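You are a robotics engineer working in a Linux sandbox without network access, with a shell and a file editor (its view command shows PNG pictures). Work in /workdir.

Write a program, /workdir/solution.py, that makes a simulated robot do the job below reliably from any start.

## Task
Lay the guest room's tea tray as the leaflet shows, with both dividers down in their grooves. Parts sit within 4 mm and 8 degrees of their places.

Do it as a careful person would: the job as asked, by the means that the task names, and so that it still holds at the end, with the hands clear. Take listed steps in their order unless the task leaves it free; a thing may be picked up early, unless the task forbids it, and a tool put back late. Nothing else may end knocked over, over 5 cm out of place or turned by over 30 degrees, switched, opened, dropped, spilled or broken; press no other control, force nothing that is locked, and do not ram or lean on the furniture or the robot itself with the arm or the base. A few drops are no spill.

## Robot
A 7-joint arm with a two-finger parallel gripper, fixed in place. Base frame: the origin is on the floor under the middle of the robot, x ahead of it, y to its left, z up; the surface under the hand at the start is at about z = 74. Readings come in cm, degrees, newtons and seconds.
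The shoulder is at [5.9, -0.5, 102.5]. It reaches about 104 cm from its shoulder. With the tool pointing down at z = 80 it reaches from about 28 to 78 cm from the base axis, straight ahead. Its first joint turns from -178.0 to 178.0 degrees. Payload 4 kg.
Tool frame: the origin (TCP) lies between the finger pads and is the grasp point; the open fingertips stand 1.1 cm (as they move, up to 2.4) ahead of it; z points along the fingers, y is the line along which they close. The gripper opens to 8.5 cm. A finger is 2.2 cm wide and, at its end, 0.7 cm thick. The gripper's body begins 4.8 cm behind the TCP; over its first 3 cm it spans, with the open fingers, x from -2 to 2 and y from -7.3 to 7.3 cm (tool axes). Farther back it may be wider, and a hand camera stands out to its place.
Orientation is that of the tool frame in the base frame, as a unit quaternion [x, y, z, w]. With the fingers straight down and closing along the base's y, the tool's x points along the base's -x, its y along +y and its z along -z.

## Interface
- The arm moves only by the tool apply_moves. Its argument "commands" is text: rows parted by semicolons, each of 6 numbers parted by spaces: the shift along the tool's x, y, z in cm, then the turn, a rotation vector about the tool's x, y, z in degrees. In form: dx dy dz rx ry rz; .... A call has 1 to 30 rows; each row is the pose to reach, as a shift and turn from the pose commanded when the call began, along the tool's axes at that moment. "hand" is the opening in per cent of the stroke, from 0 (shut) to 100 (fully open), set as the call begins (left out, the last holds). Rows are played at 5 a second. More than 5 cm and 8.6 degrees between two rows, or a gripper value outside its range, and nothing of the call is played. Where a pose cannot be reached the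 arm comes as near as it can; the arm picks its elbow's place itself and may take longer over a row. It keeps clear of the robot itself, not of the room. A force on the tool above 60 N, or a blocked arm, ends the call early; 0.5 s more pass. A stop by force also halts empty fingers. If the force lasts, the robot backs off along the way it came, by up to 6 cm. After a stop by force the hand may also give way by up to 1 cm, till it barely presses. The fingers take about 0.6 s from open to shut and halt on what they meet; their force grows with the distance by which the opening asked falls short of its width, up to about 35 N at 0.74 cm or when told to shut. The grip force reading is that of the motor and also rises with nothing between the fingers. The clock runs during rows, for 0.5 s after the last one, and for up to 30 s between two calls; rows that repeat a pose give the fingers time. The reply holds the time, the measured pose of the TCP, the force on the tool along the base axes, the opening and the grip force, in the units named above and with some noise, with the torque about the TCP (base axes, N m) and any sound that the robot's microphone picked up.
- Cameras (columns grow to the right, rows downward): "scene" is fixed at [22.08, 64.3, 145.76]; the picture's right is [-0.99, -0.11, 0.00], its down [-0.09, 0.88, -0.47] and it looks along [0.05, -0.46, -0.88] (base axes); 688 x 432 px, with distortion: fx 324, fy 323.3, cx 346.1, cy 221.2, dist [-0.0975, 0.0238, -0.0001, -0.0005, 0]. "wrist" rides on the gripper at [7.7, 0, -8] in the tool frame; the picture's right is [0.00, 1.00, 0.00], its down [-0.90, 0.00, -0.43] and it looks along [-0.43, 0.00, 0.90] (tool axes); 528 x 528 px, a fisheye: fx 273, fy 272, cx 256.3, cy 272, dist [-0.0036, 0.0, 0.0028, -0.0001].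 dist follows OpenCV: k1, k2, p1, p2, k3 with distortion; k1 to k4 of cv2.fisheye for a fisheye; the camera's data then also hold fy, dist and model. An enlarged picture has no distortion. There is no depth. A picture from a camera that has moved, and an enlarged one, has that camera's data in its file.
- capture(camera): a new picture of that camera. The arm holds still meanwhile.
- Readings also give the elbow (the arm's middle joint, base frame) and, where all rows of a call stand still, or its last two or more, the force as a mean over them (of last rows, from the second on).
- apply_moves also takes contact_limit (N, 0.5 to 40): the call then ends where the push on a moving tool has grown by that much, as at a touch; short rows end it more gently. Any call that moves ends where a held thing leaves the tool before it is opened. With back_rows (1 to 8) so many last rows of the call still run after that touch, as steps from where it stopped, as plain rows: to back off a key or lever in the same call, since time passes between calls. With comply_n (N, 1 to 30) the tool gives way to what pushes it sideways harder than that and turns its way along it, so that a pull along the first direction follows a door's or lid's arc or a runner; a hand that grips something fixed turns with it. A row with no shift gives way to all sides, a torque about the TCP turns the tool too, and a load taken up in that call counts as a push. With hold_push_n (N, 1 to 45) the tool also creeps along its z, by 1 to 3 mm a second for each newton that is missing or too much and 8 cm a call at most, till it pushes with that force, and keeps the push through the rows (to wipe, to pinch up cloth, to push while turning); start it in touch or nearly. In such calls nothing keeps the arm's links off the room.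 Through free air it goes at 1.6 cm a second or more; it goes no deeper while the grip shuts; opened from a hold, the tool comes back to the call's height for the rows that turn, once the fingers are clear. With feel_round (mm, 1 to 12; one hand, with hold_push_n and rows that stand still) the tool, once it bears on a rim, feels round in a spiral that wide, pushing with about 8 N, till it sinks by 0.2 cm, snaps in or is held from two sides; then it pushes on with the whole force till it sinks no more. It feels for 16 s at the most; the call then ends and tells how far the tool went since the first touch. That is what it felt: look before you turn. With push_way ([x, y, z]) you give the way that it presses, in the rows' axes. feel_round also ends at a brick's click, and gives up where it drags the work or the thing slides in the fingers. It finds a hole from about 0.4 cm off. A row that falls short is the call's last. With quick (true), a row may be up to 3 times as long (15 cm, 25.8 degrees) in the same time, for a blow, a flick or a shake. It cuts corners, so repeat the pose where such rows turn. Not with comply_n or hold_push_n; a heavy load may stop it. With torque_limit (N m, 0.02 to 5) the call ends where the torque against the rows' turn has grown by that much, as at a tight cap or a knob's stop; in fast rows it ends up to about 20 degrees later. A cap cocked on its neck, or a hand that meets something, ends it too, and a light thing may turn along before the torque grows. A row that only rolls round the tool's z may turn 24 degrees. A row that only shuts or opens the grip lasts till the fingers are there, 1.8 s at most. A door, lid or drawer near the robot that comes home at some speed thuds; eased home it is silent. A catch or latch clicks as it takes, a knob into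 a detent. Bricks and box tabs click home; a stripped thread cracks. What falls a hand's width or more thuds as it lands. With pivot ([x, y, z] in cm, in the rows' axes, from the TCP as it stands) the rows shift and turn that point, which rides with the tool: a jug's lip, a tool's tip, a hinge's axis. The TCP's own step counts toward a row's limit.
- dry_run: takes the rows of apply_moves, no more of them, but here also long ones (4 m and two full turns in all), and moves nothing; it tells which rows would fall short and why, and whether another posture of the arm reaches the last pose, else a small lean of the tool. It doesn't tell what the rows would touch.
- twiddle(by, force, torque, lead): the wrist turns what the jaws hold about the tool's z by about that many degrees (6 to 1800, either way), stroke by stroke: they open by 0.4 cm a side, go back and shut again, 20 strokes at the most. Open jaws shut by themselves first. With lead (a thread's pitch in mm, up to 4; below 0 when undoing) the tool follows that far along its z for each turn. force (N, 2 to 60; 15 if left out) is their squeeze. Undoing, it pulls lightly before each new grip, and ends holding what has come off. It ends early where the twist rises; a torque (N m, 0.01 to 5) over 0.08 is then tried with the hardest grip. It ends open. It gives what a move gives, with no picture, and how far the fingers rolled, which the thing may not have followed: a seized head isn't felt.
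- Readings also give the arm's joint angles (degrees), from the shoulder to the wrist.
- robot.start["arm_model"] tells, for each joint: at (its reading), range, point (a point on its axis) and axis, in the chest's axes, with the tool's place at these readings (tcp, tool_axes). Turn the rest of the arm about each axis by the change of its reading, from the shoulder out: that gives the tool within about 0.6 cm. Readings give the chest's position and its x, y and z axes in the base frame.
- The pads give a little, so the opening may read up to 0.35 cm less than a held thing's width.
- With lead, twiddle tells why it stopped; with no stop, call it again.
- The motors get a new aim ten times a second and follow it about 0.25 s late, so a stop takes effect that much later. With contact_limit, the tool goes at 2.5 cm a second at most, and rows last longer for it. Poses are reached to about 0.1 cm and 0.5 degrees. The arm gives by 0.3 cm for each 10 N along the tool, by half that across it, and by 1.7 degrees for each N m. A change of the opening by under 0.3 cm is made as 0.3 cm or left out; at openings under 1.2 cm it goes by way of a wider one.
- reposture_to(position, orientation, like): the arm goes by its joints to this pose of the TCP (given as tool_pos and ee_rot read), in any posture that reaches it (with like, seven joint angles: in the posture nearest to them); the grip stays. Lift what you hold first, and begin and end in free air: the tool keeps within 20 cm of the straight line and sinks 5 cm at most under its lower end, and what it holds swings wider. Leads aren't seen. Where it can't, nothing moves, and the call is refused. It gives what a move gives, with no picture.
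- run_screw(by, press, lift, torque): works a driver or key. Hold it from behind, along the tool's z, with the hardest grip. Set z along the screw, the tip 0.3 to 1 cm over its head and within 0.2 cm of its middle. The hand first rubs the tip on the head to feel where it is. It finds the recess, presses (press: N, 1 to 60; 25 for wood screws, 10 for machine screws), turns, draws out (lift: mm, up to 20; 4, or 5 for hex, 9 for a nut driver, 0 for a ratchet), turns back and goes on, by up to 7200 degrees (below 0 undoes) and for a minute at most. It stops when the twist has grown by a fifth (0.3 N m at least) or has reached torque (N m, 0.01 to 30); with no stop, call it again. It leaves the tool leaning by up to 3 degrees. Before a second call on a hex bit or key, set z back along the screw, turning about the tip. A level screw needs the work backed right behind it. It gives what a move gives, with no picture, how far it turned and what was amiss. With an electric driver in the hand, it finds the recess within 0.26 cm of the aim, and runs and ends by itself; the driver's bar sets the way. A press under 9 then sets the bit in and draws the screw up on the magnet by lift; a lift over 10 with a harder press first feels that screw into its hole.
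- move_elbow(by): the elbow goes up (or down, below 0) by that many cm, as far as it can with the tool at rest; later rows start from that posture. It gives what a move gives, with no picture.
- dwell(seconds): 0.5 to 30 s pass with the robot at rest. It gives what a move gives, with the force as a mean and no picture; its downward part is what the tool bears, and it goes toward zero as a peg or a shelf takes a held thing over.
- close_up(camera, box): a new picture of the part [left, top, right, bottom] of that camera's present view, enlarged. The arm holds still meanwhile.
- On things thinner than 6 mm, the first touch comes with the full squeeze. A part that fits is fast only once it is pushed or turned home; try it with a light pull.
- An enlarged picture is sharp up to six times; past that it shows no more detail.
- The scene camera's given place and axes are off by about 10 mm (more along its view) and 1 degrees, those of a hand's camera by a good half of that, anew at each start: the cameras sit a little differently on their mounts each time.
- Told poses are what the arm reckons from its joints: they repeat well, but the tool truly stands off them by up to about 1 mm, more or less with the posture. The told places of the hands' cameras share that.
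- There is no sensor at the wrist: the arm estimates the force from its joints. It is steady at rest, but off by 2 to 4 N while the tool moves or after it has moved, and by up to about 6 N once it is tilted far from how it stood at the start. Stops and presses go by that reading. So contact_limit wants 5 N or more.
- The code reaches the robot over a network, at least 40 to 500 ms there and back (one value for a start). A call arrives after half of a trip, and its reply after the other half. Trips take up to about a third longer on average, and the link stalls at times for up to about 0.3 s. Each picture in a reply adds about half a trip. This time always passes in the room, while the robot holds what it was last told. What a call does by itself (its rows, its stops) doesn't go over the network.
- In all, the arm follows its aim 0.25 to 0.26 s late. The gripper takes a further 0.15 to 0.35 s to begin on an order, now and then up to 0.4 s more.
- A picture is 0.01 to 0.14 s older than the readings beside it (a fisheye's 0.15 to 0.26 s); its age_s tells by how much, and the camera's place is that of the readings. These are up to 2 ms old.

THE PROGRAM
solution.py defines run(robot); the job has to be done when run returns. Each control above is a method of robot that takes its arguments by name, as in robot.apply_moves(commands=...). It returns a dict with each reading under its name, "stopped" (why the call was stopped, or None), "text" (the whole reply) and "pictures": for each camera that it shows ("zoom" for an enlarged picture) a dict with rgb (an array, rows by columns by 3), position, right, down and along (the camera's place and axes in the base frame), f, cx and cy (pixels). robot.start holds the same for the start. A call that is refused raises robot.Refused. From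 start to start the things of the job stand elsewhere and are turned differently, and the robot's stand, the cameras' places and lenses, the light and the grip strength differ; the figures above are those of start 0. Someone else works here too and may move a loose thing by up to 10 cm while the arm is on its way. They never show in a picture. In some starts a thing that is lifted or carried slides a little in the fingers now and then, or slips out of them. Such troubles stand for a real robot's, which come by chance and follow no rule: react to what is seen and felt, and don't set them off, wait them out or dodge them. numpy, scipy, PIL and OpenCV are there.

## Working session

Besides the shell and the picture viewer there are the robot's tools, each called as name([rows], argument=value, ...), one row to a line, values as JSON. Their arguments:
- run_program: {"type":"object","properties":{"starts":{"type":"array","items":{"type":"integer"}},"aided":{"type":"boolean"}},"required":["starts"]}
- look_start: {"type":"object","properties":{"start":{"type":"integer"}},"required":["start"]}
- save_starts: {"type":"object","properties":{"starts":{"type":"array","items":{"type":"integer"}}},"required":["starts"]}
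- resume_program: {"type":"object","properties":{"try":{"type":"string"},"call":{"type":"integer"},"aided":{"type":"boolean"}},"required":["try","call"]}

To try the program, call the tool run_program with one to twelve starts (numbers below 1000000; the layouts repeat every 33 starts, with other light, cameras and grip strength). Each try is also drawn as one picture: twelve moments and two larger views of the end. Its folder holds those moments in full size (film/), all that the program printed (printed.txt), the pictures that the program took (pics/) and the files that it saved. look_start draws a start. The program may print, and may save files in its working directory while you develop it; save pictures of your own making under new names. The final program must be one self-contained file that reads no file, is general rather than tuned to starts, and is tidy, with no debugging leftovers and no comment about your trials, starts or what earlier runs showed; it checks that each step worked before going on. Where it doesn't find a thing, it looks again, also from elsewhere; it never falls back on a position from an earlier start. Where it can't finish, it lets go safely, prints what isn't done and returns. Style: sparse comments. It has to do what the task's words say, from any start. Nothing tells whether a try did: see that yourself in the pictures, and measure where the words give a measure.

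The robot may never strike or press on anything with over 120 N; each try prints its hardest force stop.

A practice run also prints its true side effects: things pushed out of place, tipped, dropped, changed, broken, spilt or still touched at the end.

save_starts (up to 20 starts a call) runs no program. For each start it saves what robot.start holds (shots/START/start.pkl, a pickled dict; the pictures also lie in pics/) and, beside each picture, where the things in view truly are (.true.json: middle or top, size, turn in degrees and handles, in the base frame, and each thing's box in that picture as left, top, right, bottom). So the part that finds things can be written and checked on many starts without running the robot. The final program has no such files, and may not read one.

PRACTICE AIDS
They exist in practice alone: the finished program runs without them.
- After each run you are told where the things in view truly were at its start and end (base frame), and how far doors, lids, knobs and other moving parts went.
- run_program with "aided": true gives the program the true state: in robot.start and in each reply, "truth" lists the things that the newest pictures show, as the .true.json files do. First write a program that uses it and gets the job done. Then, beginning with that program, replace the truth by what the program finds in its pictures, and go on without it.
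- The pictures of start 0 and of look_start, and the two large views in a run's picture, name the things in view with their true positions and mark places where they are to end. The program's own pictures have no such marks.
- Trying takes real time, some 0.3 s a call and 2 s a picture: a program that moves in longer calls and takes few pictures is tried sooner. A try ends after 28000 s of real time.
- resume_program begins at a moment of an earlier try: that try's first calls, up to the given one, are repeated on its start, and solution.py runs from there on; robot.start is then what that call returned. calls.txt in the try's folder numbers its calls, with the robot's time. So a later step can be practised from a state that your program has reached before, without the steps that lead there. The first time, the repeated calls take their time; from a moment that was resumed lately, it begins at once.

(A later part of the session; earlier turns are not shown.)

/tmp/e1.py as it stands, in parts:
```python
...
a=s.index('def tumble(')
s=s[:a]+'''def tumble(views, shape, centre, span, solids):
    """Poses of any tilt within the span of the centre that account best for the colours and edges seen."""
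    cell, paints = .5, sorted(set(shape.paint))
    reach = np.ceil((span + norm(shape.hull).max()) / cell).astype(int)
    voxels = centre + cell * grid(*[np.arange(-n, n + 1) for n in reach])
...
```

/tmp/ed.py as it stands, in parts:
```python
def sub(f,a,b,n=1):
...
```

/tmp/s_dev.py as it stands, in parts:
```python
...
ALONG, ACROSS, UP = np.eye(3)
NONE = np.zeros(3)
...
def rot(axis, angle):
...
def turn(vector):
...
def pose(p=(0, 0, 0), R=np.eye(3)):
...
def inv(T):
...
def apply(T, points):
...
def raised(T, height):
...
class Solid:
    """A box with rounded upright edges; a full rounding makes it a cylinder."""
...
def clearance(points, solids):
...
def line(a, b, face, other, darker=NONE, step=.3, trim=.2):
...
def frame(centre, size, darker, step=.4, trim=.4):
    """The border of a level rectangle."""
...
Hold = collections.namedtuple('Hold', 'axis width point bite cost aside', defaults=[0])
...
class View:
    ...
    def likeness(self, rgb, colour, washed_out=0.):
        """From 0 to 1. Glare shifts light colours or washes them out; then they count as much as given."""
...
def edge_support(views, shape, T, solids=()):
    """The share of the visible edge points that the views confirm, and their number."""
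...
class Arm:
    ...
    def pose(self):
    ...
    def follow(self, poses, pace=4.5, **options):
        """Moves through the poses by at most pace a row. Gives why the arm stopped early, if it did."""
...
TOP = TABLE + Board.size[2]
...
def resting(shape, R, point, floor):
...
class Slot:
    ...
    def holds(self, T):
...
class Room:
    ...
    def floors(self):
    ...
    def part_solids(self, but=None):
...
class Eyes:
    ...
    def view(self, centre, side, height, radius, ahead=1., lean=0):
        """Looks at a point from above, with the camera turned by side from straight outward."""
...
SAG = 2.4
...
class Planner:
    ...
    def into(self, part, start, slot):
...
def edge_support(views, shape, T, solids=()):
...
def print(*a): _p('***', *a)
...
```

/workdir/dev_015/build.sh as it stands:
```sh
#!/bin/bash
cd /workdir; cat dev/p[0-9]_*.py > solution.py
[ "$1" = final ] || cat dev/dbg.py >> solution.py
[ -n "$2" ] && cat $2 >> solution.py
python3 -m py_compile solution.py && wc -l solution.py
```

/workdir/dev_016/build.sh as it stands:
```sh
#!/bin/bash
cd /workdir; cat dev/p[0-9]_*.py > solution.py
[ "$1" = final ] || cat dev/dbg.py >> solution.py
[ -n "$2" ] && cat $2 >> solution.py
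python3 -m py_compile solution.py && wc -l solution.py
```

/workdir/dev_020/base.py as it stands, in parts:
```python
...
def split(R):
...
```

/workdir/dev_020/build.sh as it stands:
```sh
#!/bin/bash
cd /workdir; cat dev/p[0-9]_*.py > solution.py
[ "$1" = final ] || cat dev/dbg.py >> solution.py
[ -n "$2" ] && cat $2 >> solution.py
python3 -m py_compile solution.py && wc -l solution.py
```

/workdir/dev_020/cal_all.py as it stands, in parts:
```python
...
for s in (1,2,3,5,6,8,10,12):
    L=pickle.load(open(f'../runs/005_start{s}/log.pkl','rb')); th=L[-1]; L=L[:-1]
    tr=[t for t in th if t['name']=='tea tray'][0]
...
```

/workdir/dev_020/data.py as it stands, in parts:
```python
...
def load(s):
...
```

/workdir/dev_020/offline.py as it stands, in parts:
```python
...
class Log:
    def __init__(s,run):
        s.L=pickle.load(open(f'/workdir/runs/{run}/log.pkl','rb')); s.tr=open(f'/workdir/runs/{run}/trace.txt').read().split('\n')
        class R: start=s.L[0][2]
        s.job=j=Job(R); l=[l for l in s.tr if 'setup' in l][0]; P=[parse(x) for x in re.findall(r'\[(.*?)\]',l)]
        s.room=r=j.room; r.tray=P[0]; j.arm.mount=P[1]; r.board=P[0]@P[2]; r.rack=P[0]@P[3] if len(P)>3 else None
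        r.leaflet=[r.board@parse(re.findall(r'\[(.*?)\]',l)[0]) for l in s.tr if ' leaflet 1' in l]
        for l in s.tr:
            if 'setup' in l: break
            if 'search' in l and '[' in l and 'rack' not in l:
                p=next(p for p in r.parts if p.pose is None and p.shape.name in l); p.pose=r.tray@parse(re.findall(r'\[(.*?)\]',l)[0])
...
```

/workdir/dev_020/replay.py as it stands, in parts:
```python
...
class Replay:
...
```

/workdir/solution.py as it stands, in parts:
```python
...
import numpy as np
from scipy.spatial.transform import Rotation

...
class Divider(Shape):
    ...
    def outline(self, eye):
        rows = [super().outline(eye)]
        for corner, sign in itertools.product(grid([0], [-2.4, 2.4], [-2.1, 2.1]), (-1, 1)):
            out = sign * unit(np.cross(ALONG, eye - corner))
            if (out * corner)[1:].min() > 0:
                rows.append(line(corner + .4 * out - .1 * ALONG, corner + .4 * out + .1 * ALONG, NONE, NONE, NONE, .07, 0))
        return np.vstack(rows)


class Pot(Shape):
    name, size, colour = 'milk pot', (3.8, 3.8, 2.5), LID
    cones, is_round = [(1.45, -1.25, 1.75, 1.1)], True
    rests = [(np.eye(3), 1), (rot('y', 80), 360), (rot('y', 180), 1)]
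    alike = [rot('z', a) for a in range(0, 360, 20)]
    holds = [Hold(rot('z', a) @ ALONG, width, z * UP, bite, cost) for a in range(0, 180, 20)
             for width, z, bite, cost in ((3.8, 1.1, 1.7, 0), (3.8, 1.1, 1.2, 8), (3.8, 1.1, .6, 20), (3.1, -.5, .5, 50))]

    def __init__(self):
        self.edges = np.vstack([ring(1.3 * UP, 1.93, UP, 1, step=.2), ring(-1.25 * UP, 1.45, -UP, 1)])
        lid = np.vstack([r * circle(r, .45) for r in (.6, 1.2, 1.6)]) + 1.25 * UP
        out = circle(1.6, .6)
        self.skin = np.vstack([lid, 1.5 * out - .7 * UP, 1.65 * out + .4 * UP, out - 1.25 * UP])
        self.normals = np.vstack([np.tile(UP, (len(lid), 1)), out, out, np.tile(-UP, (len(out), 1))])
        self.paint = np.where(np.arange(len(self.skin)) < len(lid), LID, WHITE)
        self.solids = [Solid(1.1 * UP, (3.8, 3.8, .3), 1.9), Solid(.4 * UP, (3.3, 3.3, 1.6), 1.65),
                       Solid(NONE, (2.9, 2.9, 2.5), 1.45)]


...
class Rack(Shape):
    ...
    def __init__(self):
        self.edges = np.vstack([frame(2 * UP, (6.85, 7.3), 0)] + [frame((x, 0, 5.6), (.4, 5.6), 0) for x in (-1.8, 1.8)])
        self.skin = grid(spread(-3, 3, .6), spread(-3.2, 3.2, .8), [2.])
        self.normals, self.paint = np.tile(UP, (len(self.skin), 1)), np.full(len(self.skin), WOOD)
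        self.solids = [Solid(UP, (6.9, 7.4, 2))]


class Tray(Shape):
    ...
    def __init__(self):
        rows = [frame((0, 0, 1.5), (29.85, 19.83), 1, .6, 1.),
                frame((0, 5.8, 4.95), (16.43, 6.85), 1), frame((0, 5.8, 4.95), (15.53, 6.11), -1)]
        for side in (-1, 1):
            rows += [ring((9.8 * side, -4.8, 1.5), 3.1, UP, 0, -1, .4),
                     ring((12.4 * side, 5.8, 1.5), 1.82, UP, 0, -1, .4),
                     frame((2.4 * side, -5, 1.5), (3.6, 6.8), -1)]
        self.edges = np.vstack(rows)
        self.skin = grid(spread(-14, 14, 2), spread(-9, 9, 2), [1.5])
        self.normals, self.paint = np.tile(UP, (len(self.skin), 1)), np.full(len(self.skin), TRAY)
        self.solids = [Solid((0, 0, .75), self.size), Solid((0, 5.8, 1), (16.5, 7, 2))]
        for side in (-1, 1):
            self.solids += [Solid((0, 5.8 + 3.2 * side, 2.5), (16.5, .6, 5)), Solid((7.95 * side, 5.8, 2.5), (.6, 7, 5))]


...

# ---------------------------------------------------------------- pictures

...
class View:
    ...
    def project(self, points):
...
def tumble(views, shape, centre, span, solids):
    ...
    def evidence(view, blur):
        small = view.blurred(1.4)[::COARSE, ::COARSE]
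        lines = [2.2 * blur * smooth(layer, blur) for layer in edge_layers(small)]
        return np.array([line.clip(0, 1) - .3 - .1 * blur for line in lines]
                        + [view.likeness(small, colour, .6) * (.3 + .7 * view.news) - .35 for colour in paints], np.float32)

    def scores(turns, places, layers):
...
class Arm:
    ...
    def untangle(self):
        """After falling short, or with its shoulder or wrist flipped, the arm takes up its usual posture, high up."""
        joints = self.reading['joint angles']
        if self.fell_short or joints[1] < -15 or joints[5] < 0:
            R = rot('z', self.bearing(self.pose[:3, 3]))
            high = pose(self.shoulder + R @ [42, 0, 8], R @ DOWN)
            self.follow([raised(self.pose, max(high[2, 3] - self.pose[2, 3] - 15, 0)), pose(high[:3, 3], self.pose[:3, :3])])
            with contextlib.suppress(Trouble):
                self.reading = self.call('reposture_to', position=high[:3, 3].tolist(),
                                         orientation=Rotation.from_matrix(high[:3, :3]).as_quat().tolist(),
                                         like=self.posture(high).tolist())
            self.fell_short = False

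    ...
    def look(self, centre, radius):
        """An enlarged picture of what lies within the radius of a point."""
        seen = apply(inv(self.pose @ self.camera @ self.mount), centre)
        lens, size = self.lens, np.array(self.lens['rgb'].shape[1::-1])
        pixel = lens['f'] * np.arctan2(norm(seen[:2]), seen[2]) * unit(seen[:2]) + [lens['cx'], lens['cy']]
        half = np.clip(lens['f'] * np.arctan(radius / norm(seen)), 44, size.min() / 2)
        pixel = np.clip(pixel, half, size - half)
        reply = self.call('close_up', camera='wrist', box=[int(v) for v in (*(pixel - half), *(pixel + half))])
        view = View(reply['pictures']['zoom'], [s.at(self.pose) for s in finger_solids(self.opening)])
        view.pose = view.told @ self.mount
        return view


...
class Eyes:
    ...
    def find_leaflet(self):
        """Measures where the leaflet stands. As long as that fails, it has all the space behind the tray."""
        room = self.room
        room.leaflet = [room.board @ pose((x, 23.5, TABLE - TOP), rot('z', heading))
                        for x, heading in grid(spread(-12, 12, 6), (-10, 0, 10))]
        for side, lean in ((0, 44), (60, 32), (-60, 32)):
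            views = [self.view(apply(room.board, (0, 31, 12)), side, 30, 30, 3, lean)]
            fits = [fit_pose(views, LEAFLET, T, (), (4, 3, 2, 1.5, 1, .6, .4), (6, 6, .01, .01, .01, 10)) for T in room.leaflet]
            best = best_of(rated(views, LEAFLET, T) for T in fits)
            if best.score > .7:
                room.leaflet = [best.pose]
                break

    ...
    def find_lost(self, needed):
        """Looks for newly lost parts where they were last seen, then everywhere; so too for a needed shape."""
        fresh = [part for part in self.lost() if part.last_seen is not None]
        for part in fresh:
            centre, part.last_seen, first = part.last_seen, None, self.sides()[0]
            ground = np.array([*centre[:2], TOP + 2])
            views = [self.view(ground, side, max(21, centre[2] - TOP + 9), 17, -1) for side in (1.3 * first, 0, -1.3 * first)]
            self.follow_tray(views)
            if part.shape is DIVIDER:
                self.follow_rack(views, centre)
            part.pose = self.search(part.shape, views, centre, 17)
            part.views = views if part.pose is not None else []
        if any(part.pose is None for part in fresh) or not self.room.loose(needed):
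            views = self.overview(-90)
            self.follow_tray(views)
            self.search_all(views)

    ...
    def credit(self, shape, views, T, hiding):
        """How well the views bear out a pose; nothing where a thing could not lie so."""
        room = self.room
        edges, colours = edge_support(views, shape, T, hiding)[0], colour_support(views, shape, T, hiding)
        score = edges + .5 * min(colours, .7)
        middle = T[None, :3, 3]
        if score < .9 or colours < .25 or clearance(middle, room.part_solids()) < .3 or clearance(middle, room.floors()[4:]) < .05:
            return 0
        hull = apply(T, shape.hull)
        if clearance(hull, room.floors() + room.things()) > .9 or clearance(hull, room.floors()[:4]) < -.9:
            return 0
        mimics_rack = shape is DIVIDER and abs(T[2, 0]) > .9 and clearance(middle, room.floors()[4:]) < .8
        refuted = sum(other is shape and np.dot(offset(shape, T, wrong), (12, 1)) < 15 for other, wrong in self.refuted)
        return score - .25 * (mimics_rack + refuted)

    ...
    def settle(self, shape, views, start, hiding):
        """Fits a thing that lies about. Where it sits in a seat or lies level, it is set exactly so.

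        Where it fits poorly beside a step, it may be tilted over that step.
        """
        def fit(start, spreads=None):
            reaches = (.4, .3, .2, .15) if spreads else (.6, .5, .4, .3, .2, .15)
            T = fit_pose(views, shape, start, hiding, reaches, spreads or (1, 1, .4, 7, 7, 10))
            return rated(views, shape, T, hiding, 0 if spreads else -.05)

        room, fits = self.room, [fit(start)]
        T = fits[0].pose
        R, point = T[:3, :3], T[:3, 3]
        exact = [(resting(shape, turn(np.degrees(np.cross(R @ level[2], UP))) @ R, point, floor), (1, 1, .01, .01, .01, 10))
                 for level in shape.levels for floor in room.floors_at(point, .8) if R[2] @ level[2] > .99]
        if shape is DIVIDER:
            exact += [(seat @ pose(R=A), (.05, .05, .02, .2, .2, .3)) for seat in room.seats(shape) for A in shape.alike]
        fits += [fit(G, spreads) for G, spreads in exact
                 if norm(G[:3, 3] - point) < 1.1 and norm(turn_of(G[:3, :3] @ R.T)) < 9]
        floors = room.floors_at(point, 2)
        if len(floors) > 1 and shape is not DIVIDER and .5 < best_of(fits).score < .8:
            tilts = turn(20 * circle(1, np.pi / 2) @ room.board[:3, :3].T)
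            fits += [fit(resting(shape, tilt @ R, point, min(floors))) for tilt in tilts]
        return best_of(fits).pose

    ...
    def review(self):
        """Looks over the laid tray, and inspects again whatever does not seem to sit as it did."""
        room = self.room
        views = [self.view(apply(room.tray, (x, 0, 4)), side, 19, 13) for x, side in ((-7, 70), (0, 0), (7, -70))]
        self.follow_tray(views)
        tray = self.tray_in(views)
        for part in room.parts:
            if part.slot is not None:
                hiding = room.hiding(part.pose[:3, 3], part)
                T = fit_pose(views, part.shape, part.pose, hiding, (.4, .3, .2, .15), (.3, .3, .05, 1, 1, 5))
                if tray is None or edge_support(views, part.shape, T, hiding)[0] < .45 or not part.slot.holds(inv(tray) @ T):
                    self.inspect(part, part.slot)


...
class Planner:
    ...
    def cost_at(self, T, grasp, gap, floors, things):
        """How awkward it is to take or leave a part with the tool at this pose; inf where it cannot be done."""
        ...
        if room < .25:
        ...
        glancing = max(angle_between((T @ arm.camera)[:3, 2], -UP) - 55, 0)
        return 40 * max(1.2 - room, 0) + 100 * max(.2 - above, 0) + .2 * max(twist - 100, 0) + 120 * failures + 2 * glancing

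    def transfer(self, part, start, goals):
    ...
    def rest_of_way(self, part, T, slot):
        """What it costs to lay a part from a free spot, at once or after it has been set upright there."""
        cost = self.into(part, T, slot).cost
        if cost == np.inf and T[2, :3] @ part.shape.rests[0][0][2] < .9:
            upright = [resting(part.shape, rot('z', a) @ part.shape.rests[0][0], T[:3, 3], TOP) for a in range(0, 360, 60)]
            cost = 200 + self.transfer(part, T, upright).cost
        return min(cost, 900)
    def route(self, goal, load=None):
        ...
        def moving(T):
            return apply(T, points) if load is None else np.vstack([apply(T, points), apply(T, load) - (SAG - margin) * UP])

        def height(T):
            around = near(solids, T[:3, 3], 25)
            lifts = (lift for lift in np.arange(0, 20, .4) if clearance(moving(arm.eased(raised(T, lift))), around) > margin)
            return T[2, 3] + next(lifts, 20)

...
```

View /tmp/a.png

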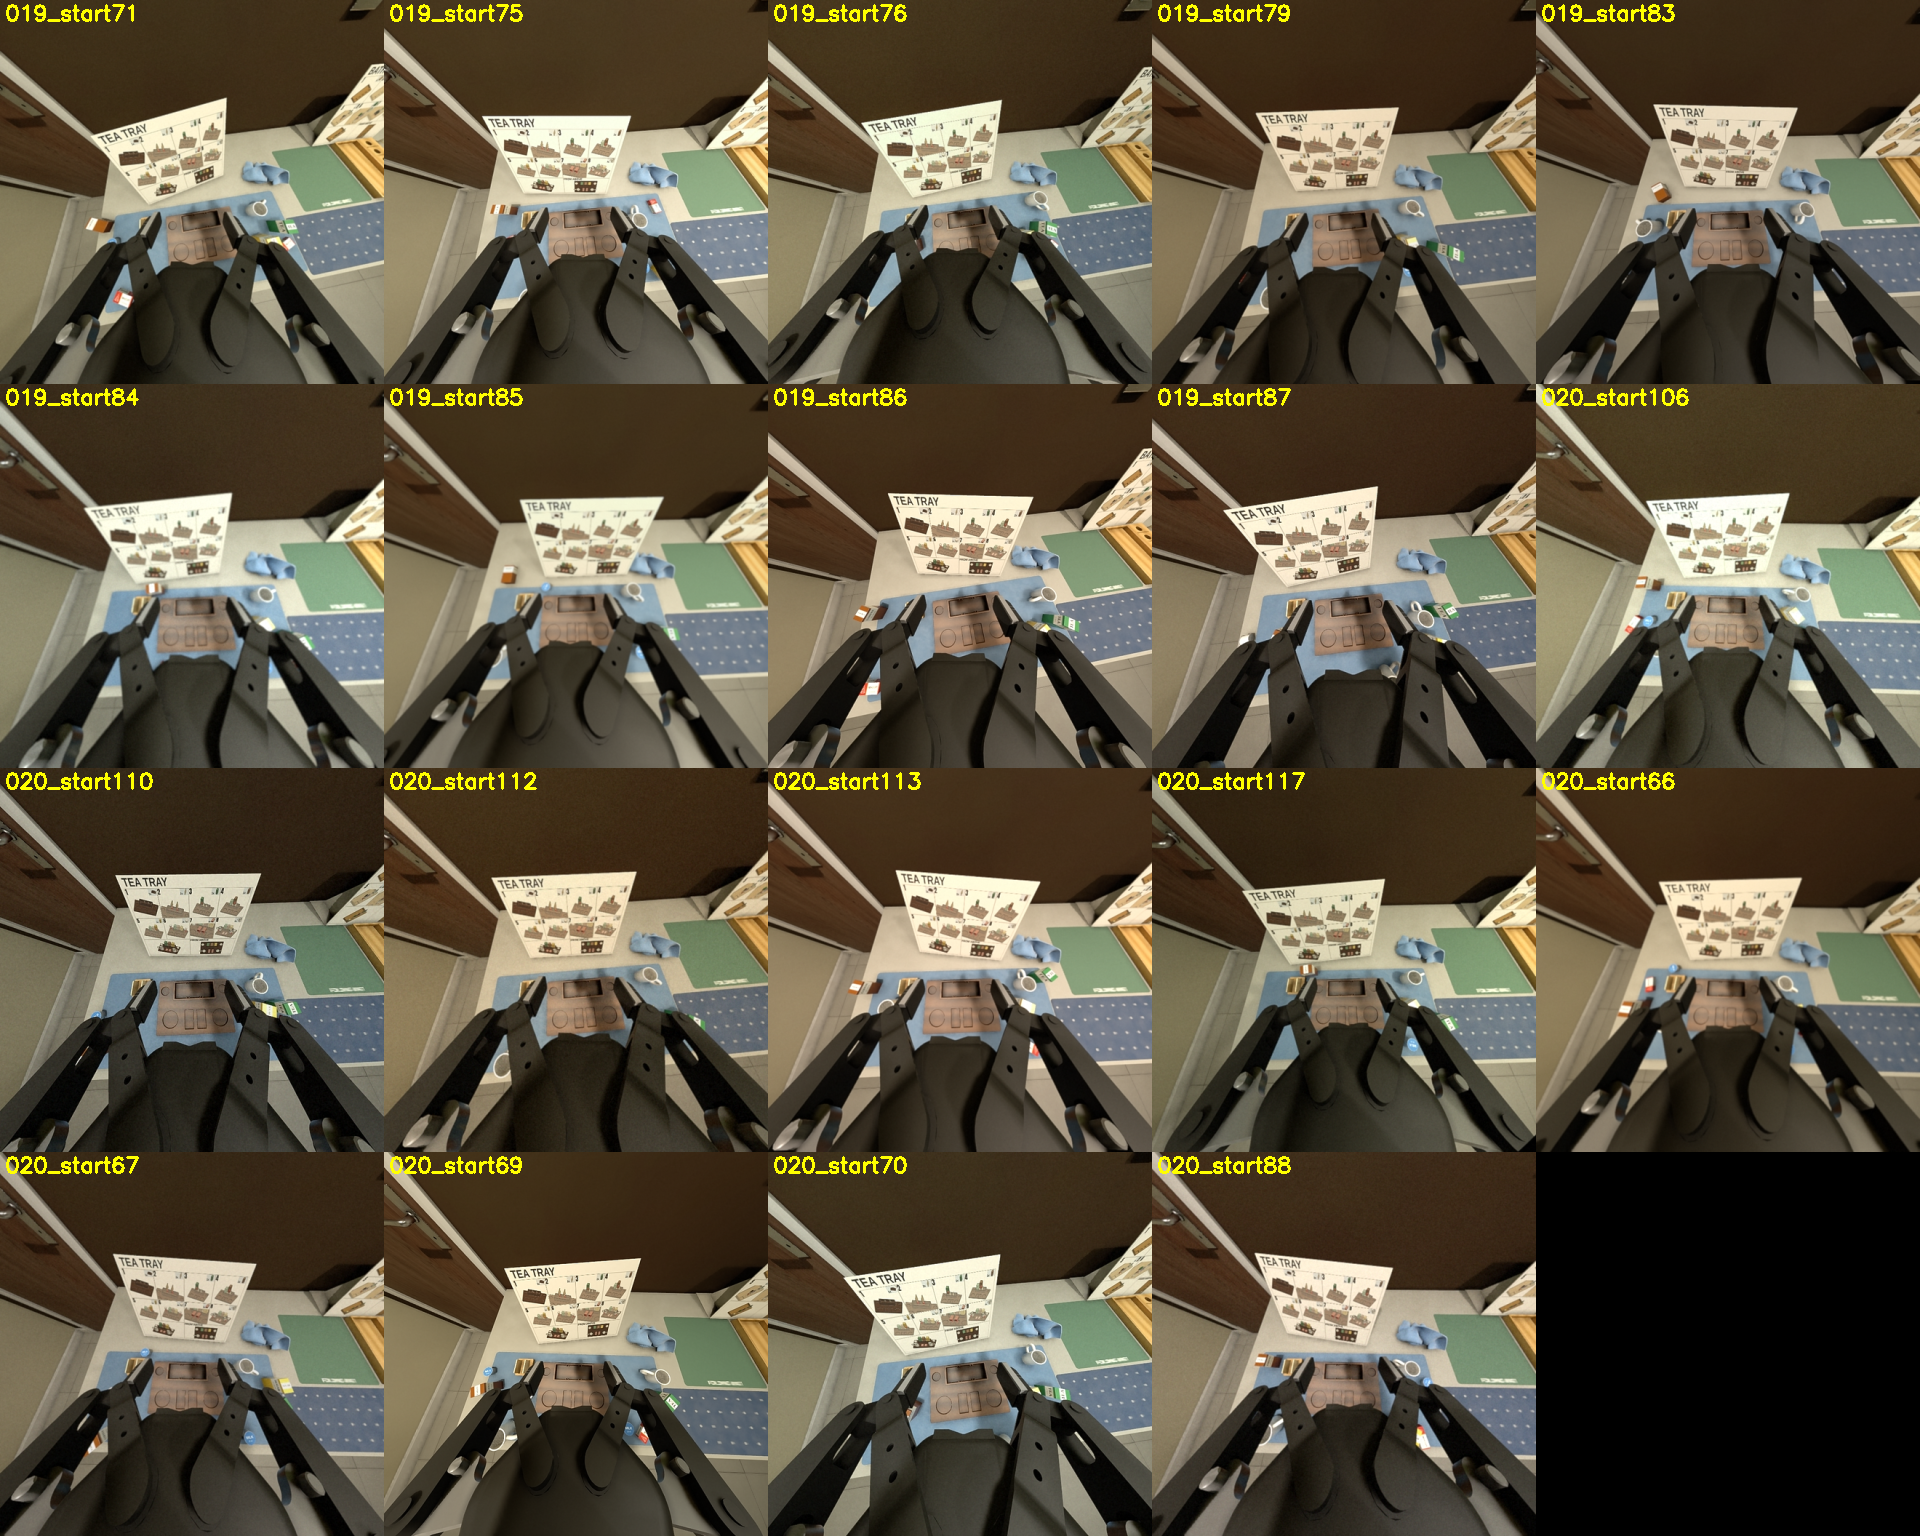

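```bash
cd /workdir; python3 - <<'E'
import sys; sys.path.insert(0,'/tmp')
from ed import sub
sub('p2',"""                rows.append(line(corner + .4 * out - .1 * ALONG, corner + .4 * out + .1 * ALONG, NONE, NONE, NONE, .07, 0))
""","""                point = corner + .4 * out
                rows.append(line(point - .1 * ALONG, point + .1 * ALONG, NONE, NONE, NONE, .07, 0))
""")
sub('p2',"""    holds = [Hold(rot('z', a) @ ALONG, width, z * UP, bite, cost) for a in range(0, 180, 20)
             for width, z, bite, cost in ((3.8, 1.1, 1.7, 0), (3.8, 1.1, 1.2, 8), (3.8, 1.1, .6, 20), (3.1, -.5, .5, 50))]
""","""    holds = [Hold(rot('z', a) @ ALONG, width, z * UP, bite, cost) for a in range(0, 180, 20)
             for width, z, bite, cost in ((3.8, 1.1, 1.7, 0), (3.8, 1.1, 1.2, 8), (3.8, 1.1, .6, 20),
                                          (3.1, -.5, .5, 50))]
""")
sub('p2',"""        self.edges = np.vstack([frame(2 * UP, (6.85, 7.3), 0)] + [frame((x, 0, 5.6), (.4, 5.6), 0) for x in (-1.8, 1.8)])
""","""        dividers = [frame((x, 0, 5.6), (.4, 5.6), 0) for x in (-1.8, 1.8)]
        self.edges = np.vstack([frame(2 * UP, (6.85, 7.3), 0)] + dividers)
""")
sub('p2',"""(16.5, .6, 5)), Solid((7.95 * side""","""(16.5, .6, 5)),
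                            Solid((7.95 * side""")
sub('p3',"""        return np.array([line.clip(0, 1) - .3 - .1 * blur for line in lines]
                        + [view.likeness(small, colour, .6) * (.3 + .7 * view.news) - .35 for colour in paints], np.float32)
""","""        colours = [view.likeness(small, colour, .6) * (.3 + .7 * view.news) - .35 for colour in paints]
        return np.array([layer.clip(0, 1) - .3 - .1 * blur for layer in lines] + colours, np.float32)
""")
sub('p4',"""            self.follow([raised(self.pose, max(high[2, 3] - self.pose[2, 3] - 15, 0)), pose(high[:3, 3], self.pose[:3, :3])])
""","""            lift = max(high[2, 3] - self.pose[2, 3] - 15, 0)
            self.follow([raised(self.pose, lift), pose(high[:3, 3], self.pose[:3, :3])])
""")
sub('p5',"""(6, 6, .01, .01, .01, 10)) for T in room.leaflet]""","""(6, 6, .01, .01, .01, 10))
                    for T in room.leaflet]""")
sub('p5',"""            ground = np.array([*centre[:2], TOP + 2])
            views = [self.view(ground, side, max(21, centre[2] - TOP + 9), 17, -1) for side in (1.3 * first, 0, -1.3 * first)]
""","""            ground, height = np.array([*centre[:2], TOP + 2]), max(21, centre[2] - TOP + 9)
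            views = [self.view(ground, side, height, 17, -1) for side in (1.3 * first, 0, -1.3 * first)]
""")
sub('p5',"""        middle = T[None, :3, 3]
        if score < .9 or colours < .25 or clearance(middle, room.part_solids()) < .3 or clearance(middle, room.floors()[4:]) < .05:
            return 0
""","""        middle = T[None, :3, 3]
        to_rack = clearance(middle, room.floors()[4:])
        if score < .9 or colours < .25 or clearance(middle, room.part_solids()) < .3 or to_rack < .05:
            return 0
""")
sub('p5',"abs(T[2, 0]) > .9 and clearance(middle, room.floors()[4:]) < .8","abs(T[2, 0]) > .9 and to_rack < .8")
sub('p5',"""        exact = [(resting(shape, turn(np.degrees(np.cross(R @ level[2], UP))) @ R, point, floor), (1, 1, .01, .01, .01, 10))
""","""        sliding, seated = (1, 1, .01, .01, .01, 10), (.05, .05, .02, .2, .2, .3)
        exact = [(resting(shape, turn(np.degrees(np.cross(R @ level[2], UP))) @ R, point, floor), sliding)
""")
sub('p5',"(seat @ pose(R=A), (.05, .05, .02, .2, .2, .3))","(seat @ pose(R=A), seated)")
sub('p5',"""                if tray is None or edge_support(views, part.shape, T, hiding)[0] < .45 or not part.slot.holds(inv(tray) @ T):
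""","""                support = edge_support(views, part.shape, T, hiding)[0]
                if tray is None or support < .45 or not part.slot.holds(inv(tray) @ T):
""")
sub('p6',"""        return 40 * max(1.2 - room, 0) + 100 * max(.2 - above, 0) + .2 * max(twist - 100, 0) + 120 * failures + 2 * glancing
""","""        cramped = 40 * max(1.2 - room, 0) + 100 * max(.2 - above, 0)
        return cramped + .2 * max(twist - 100, 0) + 120 * failures + 2 * glancing
""")
sub('p6',"""        cost = self.into(part, T, slot).cost
        if cost == np.inf and T[2, :3] @ part.shape.rests[0][0][2] < .9:
            upright = [resting(part.shape, rot('z', a) @ part.shape.rests[0][0], T[:3, 3], TOP) for a in range(0, 360, 60)]
""","""        cost, usual = self.into(part, T, slot).cost, part.shape.rests[0][0]
        if cost == np.inf and T[2, :3] @ usual[2] < .9:
            upright = [resting(part.shape, rot('z', a) @ usual, T[:3, 3], TOP) for a in range(0, 360, 60)]
""")
sub('p6',"""            return apply(T, points) if load is None else np.vstack([apply(T, points), apply(T, load) - (SAG - margin) * UP])
""","""            hand = apply(T, points)
            return hand if load is None else np.vstack([hand, apply(T, load) - (SAG - margin) * UP])
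""")
sub('p6',"""            lifts = (lift for lift in np.arange(0, 20, .4) if clearance(""","""            lifts = (lift for lift in np.arange(0, 20, .4)
                     if clearance(""")
E
bash dev/build.sh dev; cp solution.py /tmp/s_dev.py; bash dev/build.sh final; awk 'length>120' solution.py | wc -l
cat > /tmp/same.py <<'E'
import sys; sys.path.insert(0,'/workdir/dev')
import replay as rp, pickle
run=sys.argv[1]
class Strict(rp.Replay):
    diffs=0
    def __getattr__(s,name):
        f=rp.Replay.__getattr__(s,name)
        def g(**kw):
            r=f(**kw)
            if kw!=s.log[s.k][1]: Strict.diffs+=1; print('args differ at',s.k,name) if Strict.diffs<4 else 0
            return r
        return g
g={'__name__':'sol'}; exec(compile(open('/workdir/solution.py').read(),'sol','exec'),g)
R=Strict(run)
try: g['run'](R)
except rp.End: print('ended early')
import resource; print(run,'calls',R.k,'of',len(R.log)-1,'differing',Strict.diffs,'peak MB',resource.getrusage(0).ru_maxrss//1024)
E
(python3 /tmp/same.py 020_start69 & python3 /tmp/same.py 021_start88; wait)
```

```text
1951 solution.py
1881 solution.py
0
The tray is laid.
021_start88 calls 259 of 259 differing 0 peak MB 415
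right cup: the cup slipped out
The tray is laid.
020_start69 calls 273 of 273 differing 0 peak MB 414
```

```bash
cd /workdir; python3 - <<'E'
import cv2,glob,numpy as np,json,pickle
ims=[]
g={'__name__':'s'}; exec(open('solution.py').read(),g)
for d in sorted(glob.glob('runs/019_*')+glob.glob('runs/020_*')+glob.glob('runs/021_*')):
    try: L=pickle.load(open(d+'/log.pkl','rb'))
    except Exception: continue
    im=L[0][2]['pictures']['scene']; rgb=im['rgb']
    z=[r for n,a,r in L if n=='close_up'][6]['pictures']['zoom']; rgb=cv2.imdecode(z['rgb'],1)
    m=(rgb.min(2)>150).astype(np.uint8); m[int(.56*len(m)):]=0; m=cv2.morphologyEx(m,cv2.MORPH_OPEN,np.ones((3,3)))
    tr=open(d+'/trace.txt').read().split('\n')
    P=lambda s:[float(v) for v in s.replace('|','').split()]
    import re
    T=lambda v:g['pose'](v[:3],g['Rotation'].from_euler('xyz',v[3:],degrees=True).as_matrix())
    su=[T(P(x)) for x in re.findall(r'\[(.*?)\]',next(l for l in tr if 'setup' in l))]
    lf=T(P(re.findall(r'\[(.*?)\]',next(l for l in tr if 'leaflet' in l))[0]))
    W=su[0]@g['pose']((0,-2.5,0))@lf@g['pose'](R=g['rot']('x',60.5))
    v=g['View'](dict(z,rgb=rgb)); v.pose=v.told@su[1]
    u,w=np.meshgrid(np.linspace(-21,21,380),np.linspace(19,0,172))
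    px=v.project(g['apply'](W,np.stack([u,w,0*u],-1)))
    o=g['sample'](rgb,px)[...,::-1].copy()
    ims.append(cv2.putText(o,d[9:],(5,165),0,.6,(255,0,0),2))
ims+= [ims[0]*0]*(-len(ims)%5)
cv2.imwrite('/tmp/a.png',np.vstack([np.hstack(ims[i:i+5]) for i in range(0,len(ims),5)]))
E
```

```text
(no output)
```

View /tmp/a.png

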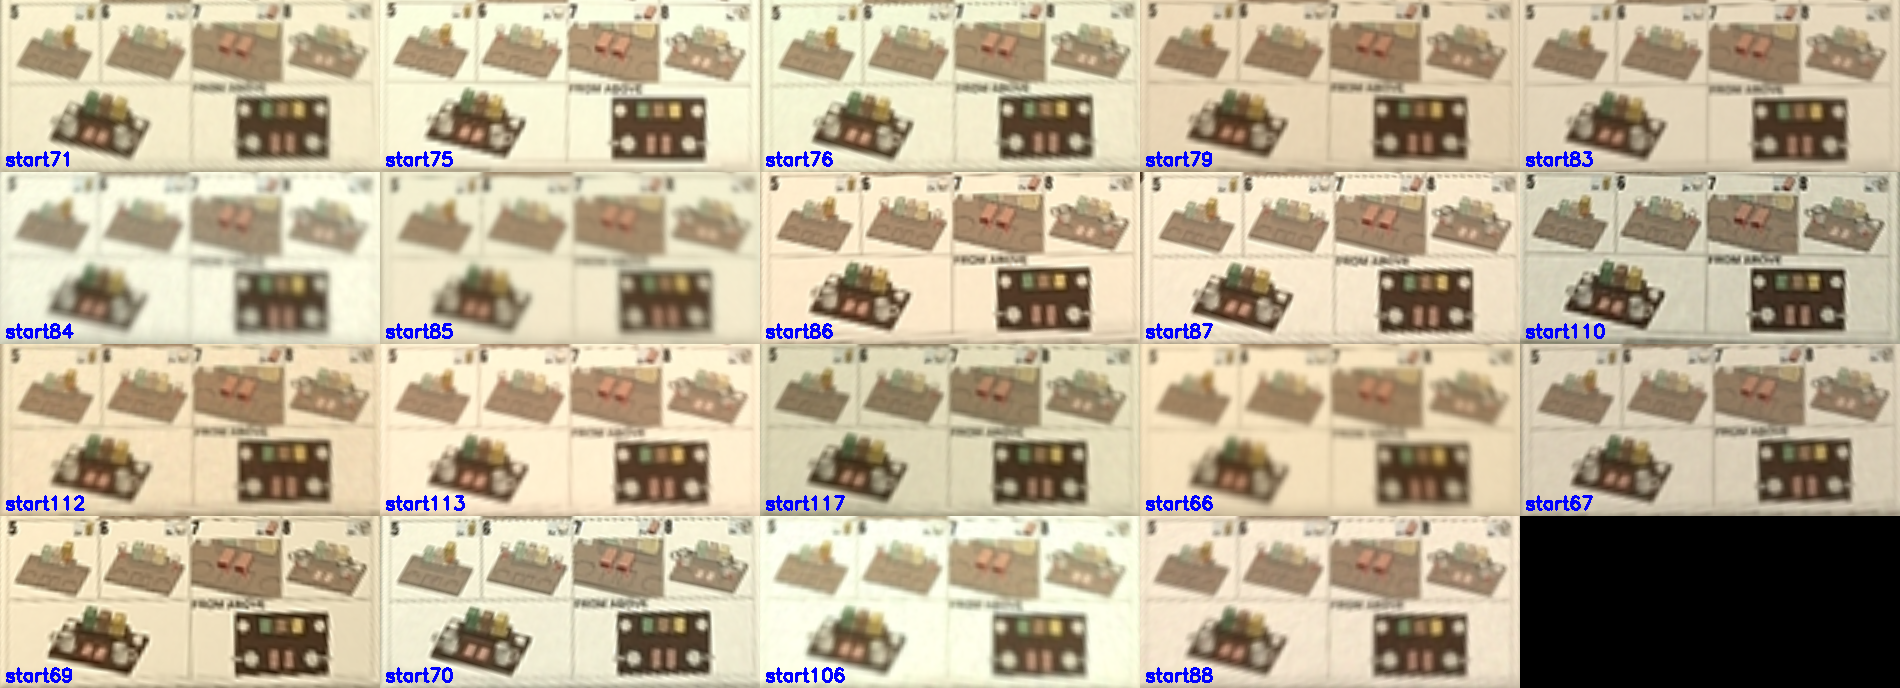

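```bash
cd /workdir; bash dev/build.sh final; grep -c -E 'pickle|open\(|_state|truth' solution.py; grep -n '#' solution.py | cut -c1-130; md5sum solution.py; mkdir -p dev_022 && cp dev/p[0-9]_*.py dev/build.sh dev/dbg.py solution.py dev_022/
```

```text
1881 solution.py
0
16:# ---------------------------------------------------------------- geometry
128:# ---------------------------------------------------------------- what the things look like
129:# An edge sample is a row of five vectors: its point, its direction, the normals of the two faces
130:# that meet there, and the way from its brighter to its darker side (zero where that is open).
133:# Hue, its tolerance, and the least and greatest saturation of each colour.
199:# A way to take a thing: the fingers close along the axis on the point, which their tips pass by bite.
266:    # Its ends dent easily.
288:             # Lying flat, it is pinched between the corners of the fingertips.
443:# ---------------------------------------------------------------- pictures
676:# ---------------------------------------------------------------- searching
865:# ---------------------------------------------------------------- the arm
1043:# ---------------------------------------------------------------- what is known of the room
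1047:# Grades of the credit that pictures give to a pose.
1071:# In the leaflet's order.
1479:# ---------------------------------------------------------------- planning grasps and routes
1483:# How far a part may slide down in the fingers on its way without touching anything.
1639:# ---------------------------------------------------------------- the job
1641:# A slot that has had its tries in turn waits till the others are done.
44925198487ddc249519c7e928c4cfbe  solution.py
```

run_program(starts=[23,24,25,26,27])

```text
start 23: the program ran to its end; ended at 454 s after 243 calls; force stops 0; side effects: none; picture: runs/022_start23/film.png
truly, at the start (base frame, cm): divider middle [43.3, 53.6, 78.0], turned -45.0 degrees; small cup middle [44.8, 18.9, 78.1], turned -43.0 degrees; milk pot middle [18.9, 51.7, 75.7], turned -116.0 degrees; biscuit carton middle [37.8, 66.7, 75.8], turned 58.0 degrees; divider middle [45.8, 51.1, 78.0], turned -45.0 degrees; small cup middle [81.1, 19.9, 78.1], turned 159.0 degrees; milk pot middle [61.1, 3.8, 76.2], turned -153.0 degrees; biscuit carton middle [68.0, -0.8, 75.8], turned -94.0 degrees; tea stick carton middle [76.4, 7.8, 79.3], turned -49.0 degrees; coffee stick carton middle [25.2, 45.8, 79.3], turned -98.0 degrees; sugar stick carton middle [71.1, 11.8, 79.3], turned -135.0 degrees; blue work board middle [53.4, 29.3, 75.4], turned -45.0 degrees; tea tray middle [55.2, 31.1, 77.4], turned -45.0 degrees
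truly, at the end (base frame, cm): divider middle [61.0, 33.3, 79.4], turned -45.0 degrees; small cup middle [43.5, 35.9, 79.2], turned 135.0 degrees; milk pot middle [50.5, 43.9, 77.0], turned -121.0 degrees; biscuit carton middle [49.9, 29.2, 76.8], turned 45.0 degrees; divider middle [57.4, 37.0, 79.4], turned -45.0 degrees; small cup middle [60.1, 19.5, 79.2], turned -45.0 degrees; milk pot middle [68.0, 26.5, 77.0], turned -137.0 degrees; biscuit carton middle [53.2, 25.9, 76.8], turned -135.0 degrees; tea stick carton middle [55.5, 38.8, 81.3], turned -45.0 degrees; coffee stick carton middle [59.3, 35.2, 81.3], turned 135.0 degrees; sugar stick carton middle [62.9, 31.5, 81.3], turned -45.0 degrees; tea tray middle [55.2, 31.1, 77.4], turned -45.0 degrees; blue work board middle [53.4, 29.3, 75.4], turned -45.0 degrees; tea tray leaflet middle [74.1, 55.2, 87.3], turned -42.0 degrees; towel middle [98.3, 21.5, 76.4], its own corners [[102.7, 31.7, 74.3], [107.6, 21.5, 74.3], [99.9, 9.2, 76.9], [92.1, 29.5, 74.5]], 24% lying open
The tray is laid.

start 24: the program ran to its end; ended at 445 s after 236 calls; force stops 0; side effects: none; picture: runs/022_start24/film.png
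truly, at the start (base frame, cm): divider middle [36.2, 53.6, 78.0], turned -45.0 degrees; small cup middle [27.3, 39.0, 78.1], turned -146.0 degrees; milk pot middle [11.0, 48.9, 76.2], turned 134.0 degrees; biscuit carton middle [38.7, 59.3, 75.8], turned -41.0 degrees; divider middle [38.7, 51.1, 78.0], turned -45.0 degrees; small cup middle [71.1, 18.5, 78.1], turned -75.0 degrees; milk pot middle [66.7, 1.3, 76.2], turned -141.0 degrees; biscuit carton middle [58.8, -0.6, 75.8], turned -32.0 degrees; tea stick carton middle [56.6, 8.2, 79.3], turned 34.0 degrees; coffee stick carton middle [30.5, 55.6, 79.3], turned -89.0 degrees; sugar stick carton middle [64.7, 11.8, 79.3], turned -13.0 degrees; blue work board middle [46.3, 29.3, 75.4], turned -45.0 degrees; tea tray middle [48.1, 31.1, 77.4], turned -45.0 degrees
truly, at the end (base frame, cm): divider middle [54.0, 33.4, 79.4], turned -45.0 degrees; small cup middle [36.5, 36.0, 79.2], turned 135.0 degrees; milk pot middle [43.4, 43.9, 77.0], turned 110.0 degrees; biscuit carton middle [42.8, 29.3, 76.8], turned -135.0 degrees; divider middle [50.4, 37.1, 79.4], turned -45.0 degrees; small cup middle [53.0, 19.5, 79.2], turned -45.0 degrees; milk pot middle [61.0, 26.4, 77.0], turned -127.0 degrees; biscuit carton middle [46.3, 25.8, 76.8], turned 45.0 degrees; tea stick carton middle [48.6, 38.8, 81.3], turned 135.0 degrees; coffee stick carton middle [52.1, 35.2, 81.3], turned -45.0 degrees; sugar stick carton middle [55.8, 31.5, 81.3], turned -45.0 degrees; tea tray middle [48.1, 31.1, 77.4], turned -45.0 degrees; blue work board middle [46.3, 29.3, 75.4], turned -45.0 degrees; tea tray leaflet middle [65.0, 53.9, 87.3], turned -42.0 degrees; towel middle [91.2, 21.5, 76.4], its own corners [[95.6, 31.7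, 74.3], [100.6, 21.5, 74.3], [92.8, 9.2, 76.9], [85.1, 29.5, 74.5]], 24% lying open
The tray is laid.

start 25: the program ran to its end; ended at 446 s after 239 calls; force stops 0; side effects: none; picture: runs/022_start25/film.png
truly, at the start (base frame, cm): divider middle [36.2, 60.7, 78.0], turned -45.0 degrees; small cup middle [34.3, 30.3, 78.1], turned -32.0 degrees; milk pot middle [34.6, 70.9, 76.2], turned 174.0 degrees; biscuit carton middle [13.9, 46.5, 75.8], turned -4.0 degrees; divider middle [38.7, 58.1, 78.0], turned -45.0 degrees; small cup middle [71.8, 25.4, 78.1], turned 159.0 degrees; milk pot middle [52.3, 11.6, 76.2], turned 141.0 degrees; biscuit carton middle [57.8, 4.7, 75.8], turned 134.0 degrees; tea stick carton middle [69.3, 14.8, 79.3], turned -49.0 degrees; coffee stick carton middle [28.9, 56.0, 79.3], turned 161.0 degrees; sugar stick carton middle [61.4, 17.7, 79.3], turned 3.0 degrees
truly, at the end (base frame, cm): divider middle [53.9, 40.4, 79.4], turned -44.0 degrees; small cup middle [36.5, 43.0, 79.2], turned 135.0 degrees; milk pot middle [43.4, 51.0, 77.0], turned 130.0 degrees; biscuit carton middle [42.8, 36.4, 76.8], turned 45.0 degrees; divider middle [50.4, 44.2, 79.4], turned -45.0 degrees; small cup middle [52.8, 26.6, 79.2], turned -45.0 degrees; milk pot middle [60.9, 33.5, 77.0], turned 154.0 degrees; biscuit carton middle [46.2, 33.0, 76.8], turned -135.0 degrees; tea stick carton middle [48.4, 46.1, 81.3], turned -45.0 degrees; coffee stick carton middle [52.1, 42.4, 81.3], turned 135.0 degrees; sugar stick carton middle [55.9, 38.6, 81.3], turned -45.0 degrees; tea tray middle [48.1, 38.2, 77.4], turned -45.0 degrees; blue work board middle [46.3, 36.4, 75.4], turned -45.0 degrees; tea tray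 leaflet middle [70.1, 60.2, 87.3], turned -50.0 degrees; towel middle [91.2, 28.6, 76.4], its own corners [[95.6, 38.7, 74.3], [100.6, 28.6, 74.3], [92.8, 16.3, 76.9], [85.1, 36.6, 74.5]], 24% lying open
The tray is laid.

start 26: the program ran to its end; ended at 512 s after 264 calls; force stops 0; side effects: none; picture: runs/022_start26/film.png
truly, at the start (base frame, cm): divider middle [36.2, 60.7, 78.0], turned -45.0 degrees; small cup middle [26.8, 33.1, 78.1], turned -40.0 degrees; milk pot middle [31.5, 74.0, 76.2], turned 14.0 degrees; biscuit carton middle [20.4, 65.2, 75.8], turned 130.0 degrees; divider middle [38.7, 58.1, 78.0], turned -45.0 degrees; small cup middle [72.3, 24.8, 78.1], turned -161.0 degrees; milk pot middle [57.3, 13.2, 76.2], turned 22.0 degrees; biscuit carton middle [62.0, 3.5, 75.8], turned -38.0 degrees; tea stick carton middle [67.0, 7.9, 79.3], turned 82.0 degrees; coffee stick carton middle [30.1, 45.9, 79.3], turned 129.0 degrees; sugar stick carton middle [60.5, 20.2, 79.3], turned -39.0 degrees
truly, at the end (base frame, cm): divider middle [54.0, 40.4, 79.4], turned -45.0 degrees; small cup middle [36.6, 43.0, 79.2], turned 135.0 degrees; milk pot middle [43.5, 51.0, 77.0], turned -50.0 degrees; biscuit carton middle [42.9, 36.5, 76.8], turned 44.0 degrees; divider middle [50.4, 44.2, 79.4], turned -45.0 degrees; small cup middle [52.9, 26.5, 79.2], turned -45.0 degrees; milk pot middle [60.9, 33.5, 77.0], turned 37.0 degrees; biscuit carton middle [46.2, 33.0, 76.8], turned 44.0 degrees; tea stick carton middle [48.5, 45.9, 81.3], turned 135.0 degrees; coffee stick carton middle [52.2, 42.3, 81.3], turned 135.0 degrees; sugar stick carton middle [55.8, 38.6, 81.3], turned -44.0 degrees; tea tray middle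 [48.1, 38.2, 77.4], turned -45.0 degrees; blue work board middle [46.3, 36.4, 75.4], turned -45.0 degrees; tea tray leaflet middle [72.4, 58.2, 87.3], turned -33.0 degrees; towel middle [91.2, 28.6, 76.4], its own corners [[95.6, 38.7, 74.3], [100.6, 28.6, 74.3], [92.8, 16.3, 76.9], [85.1, 36.6, 74.5]], 24% lying open
right divider: the divider slipped out
left biscuit carton: the biscuit carton slipped out
The tray is laid.

start 27: the program ran to its end; ended at 533 s after 258 calls; force stops 0; side effects: none; picture: runs/022_start27/film.png
truly, at the start (base frame, cm): divider middle [36.2, 53.6, 78.0], turned -45.0 degrees; small cup middle [14.5, 57.1, 76.4], turned -87.0 degrees; milk pot middle [31.1, 27.0, 76.2], turned 74.0 degrees; biscuit carton middle [12.4, 48.9, 75.8], turned 83.0 degrees; divider middle [38.7, 51.1, 78.0], turned -45.0 degrees; small cup middle [71.1, 18.5, 78.1], turned -75.0 degrees; milk pot middle [53.4, 6.7, 76.2], turned -45.0 degrees; biscuit carton middle [58.1, 0.4, 75.8], turned -134.0 degrees; tea stick carton middle [67.1, 5.7, 79.3], turned 86.0 degrees; coffee stick carton middle [21.6, 39.5, 79.3], turned 113.0 degrees; sugar stick carton middle [60.5, 13.1, 79.3], turned -39.0 degrees; blue work board middle [46.3, 29.3, 75.4], turned -45.0 degrees; tea tray middle [48.1, 31.1, 77.4], turned -45.0 degrees
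truly, at the end (base frame, cm): divider middle [54.1, 33.4, 79.4], turned -45.0 degrees; small cup middle [36.4, 36.0, 79.2], turned 135.0 degrees; milk pot middle [43.4, 44.0, 77.0], turned 67.0 degrees; biscuit carton middle [42.9, 29.3, 76.8], turned 45.0 degrees; divider middle [50.4, 37.1, 79.4], turned -45.0 degrees; small cup middle [53.0, 19.5, 79.2], turned -45.0 degrees; milk pot middle [60.9, 26.5, 77.0], turned -30.0 degrees; biscuit carton middle [46.3, 25.9, 76.8], turned -135.0 degrees; tea stick carton middle [48.5, 38.9, 81.3], turned 135.0 degrees; coffee stick carton middle [52.2, 35.3, 81.3], turned 134.0 degrees; sugar stick carton middle [55.9, 31.5, 81.3], turned -45.0 degrees; tea tray middle [48.1, 31.1, 77.4], turned -45.0 degrees; blue work board middle [46.3, 29.3, 75.4], turned -45.0 degrees; tea tray leaflet middle [63.1, 56.6, 87.3], turned -50.0 degrees; towel middle [91.2, 21.5, 76.4], its own corners [[95.6, 31.7, 74.3], [100.6, 21.5, 74.3], [92.8, 9.2, 76.9], [85.1, 29.5, 74.5]], 24% lying open
The tray is laid.
```

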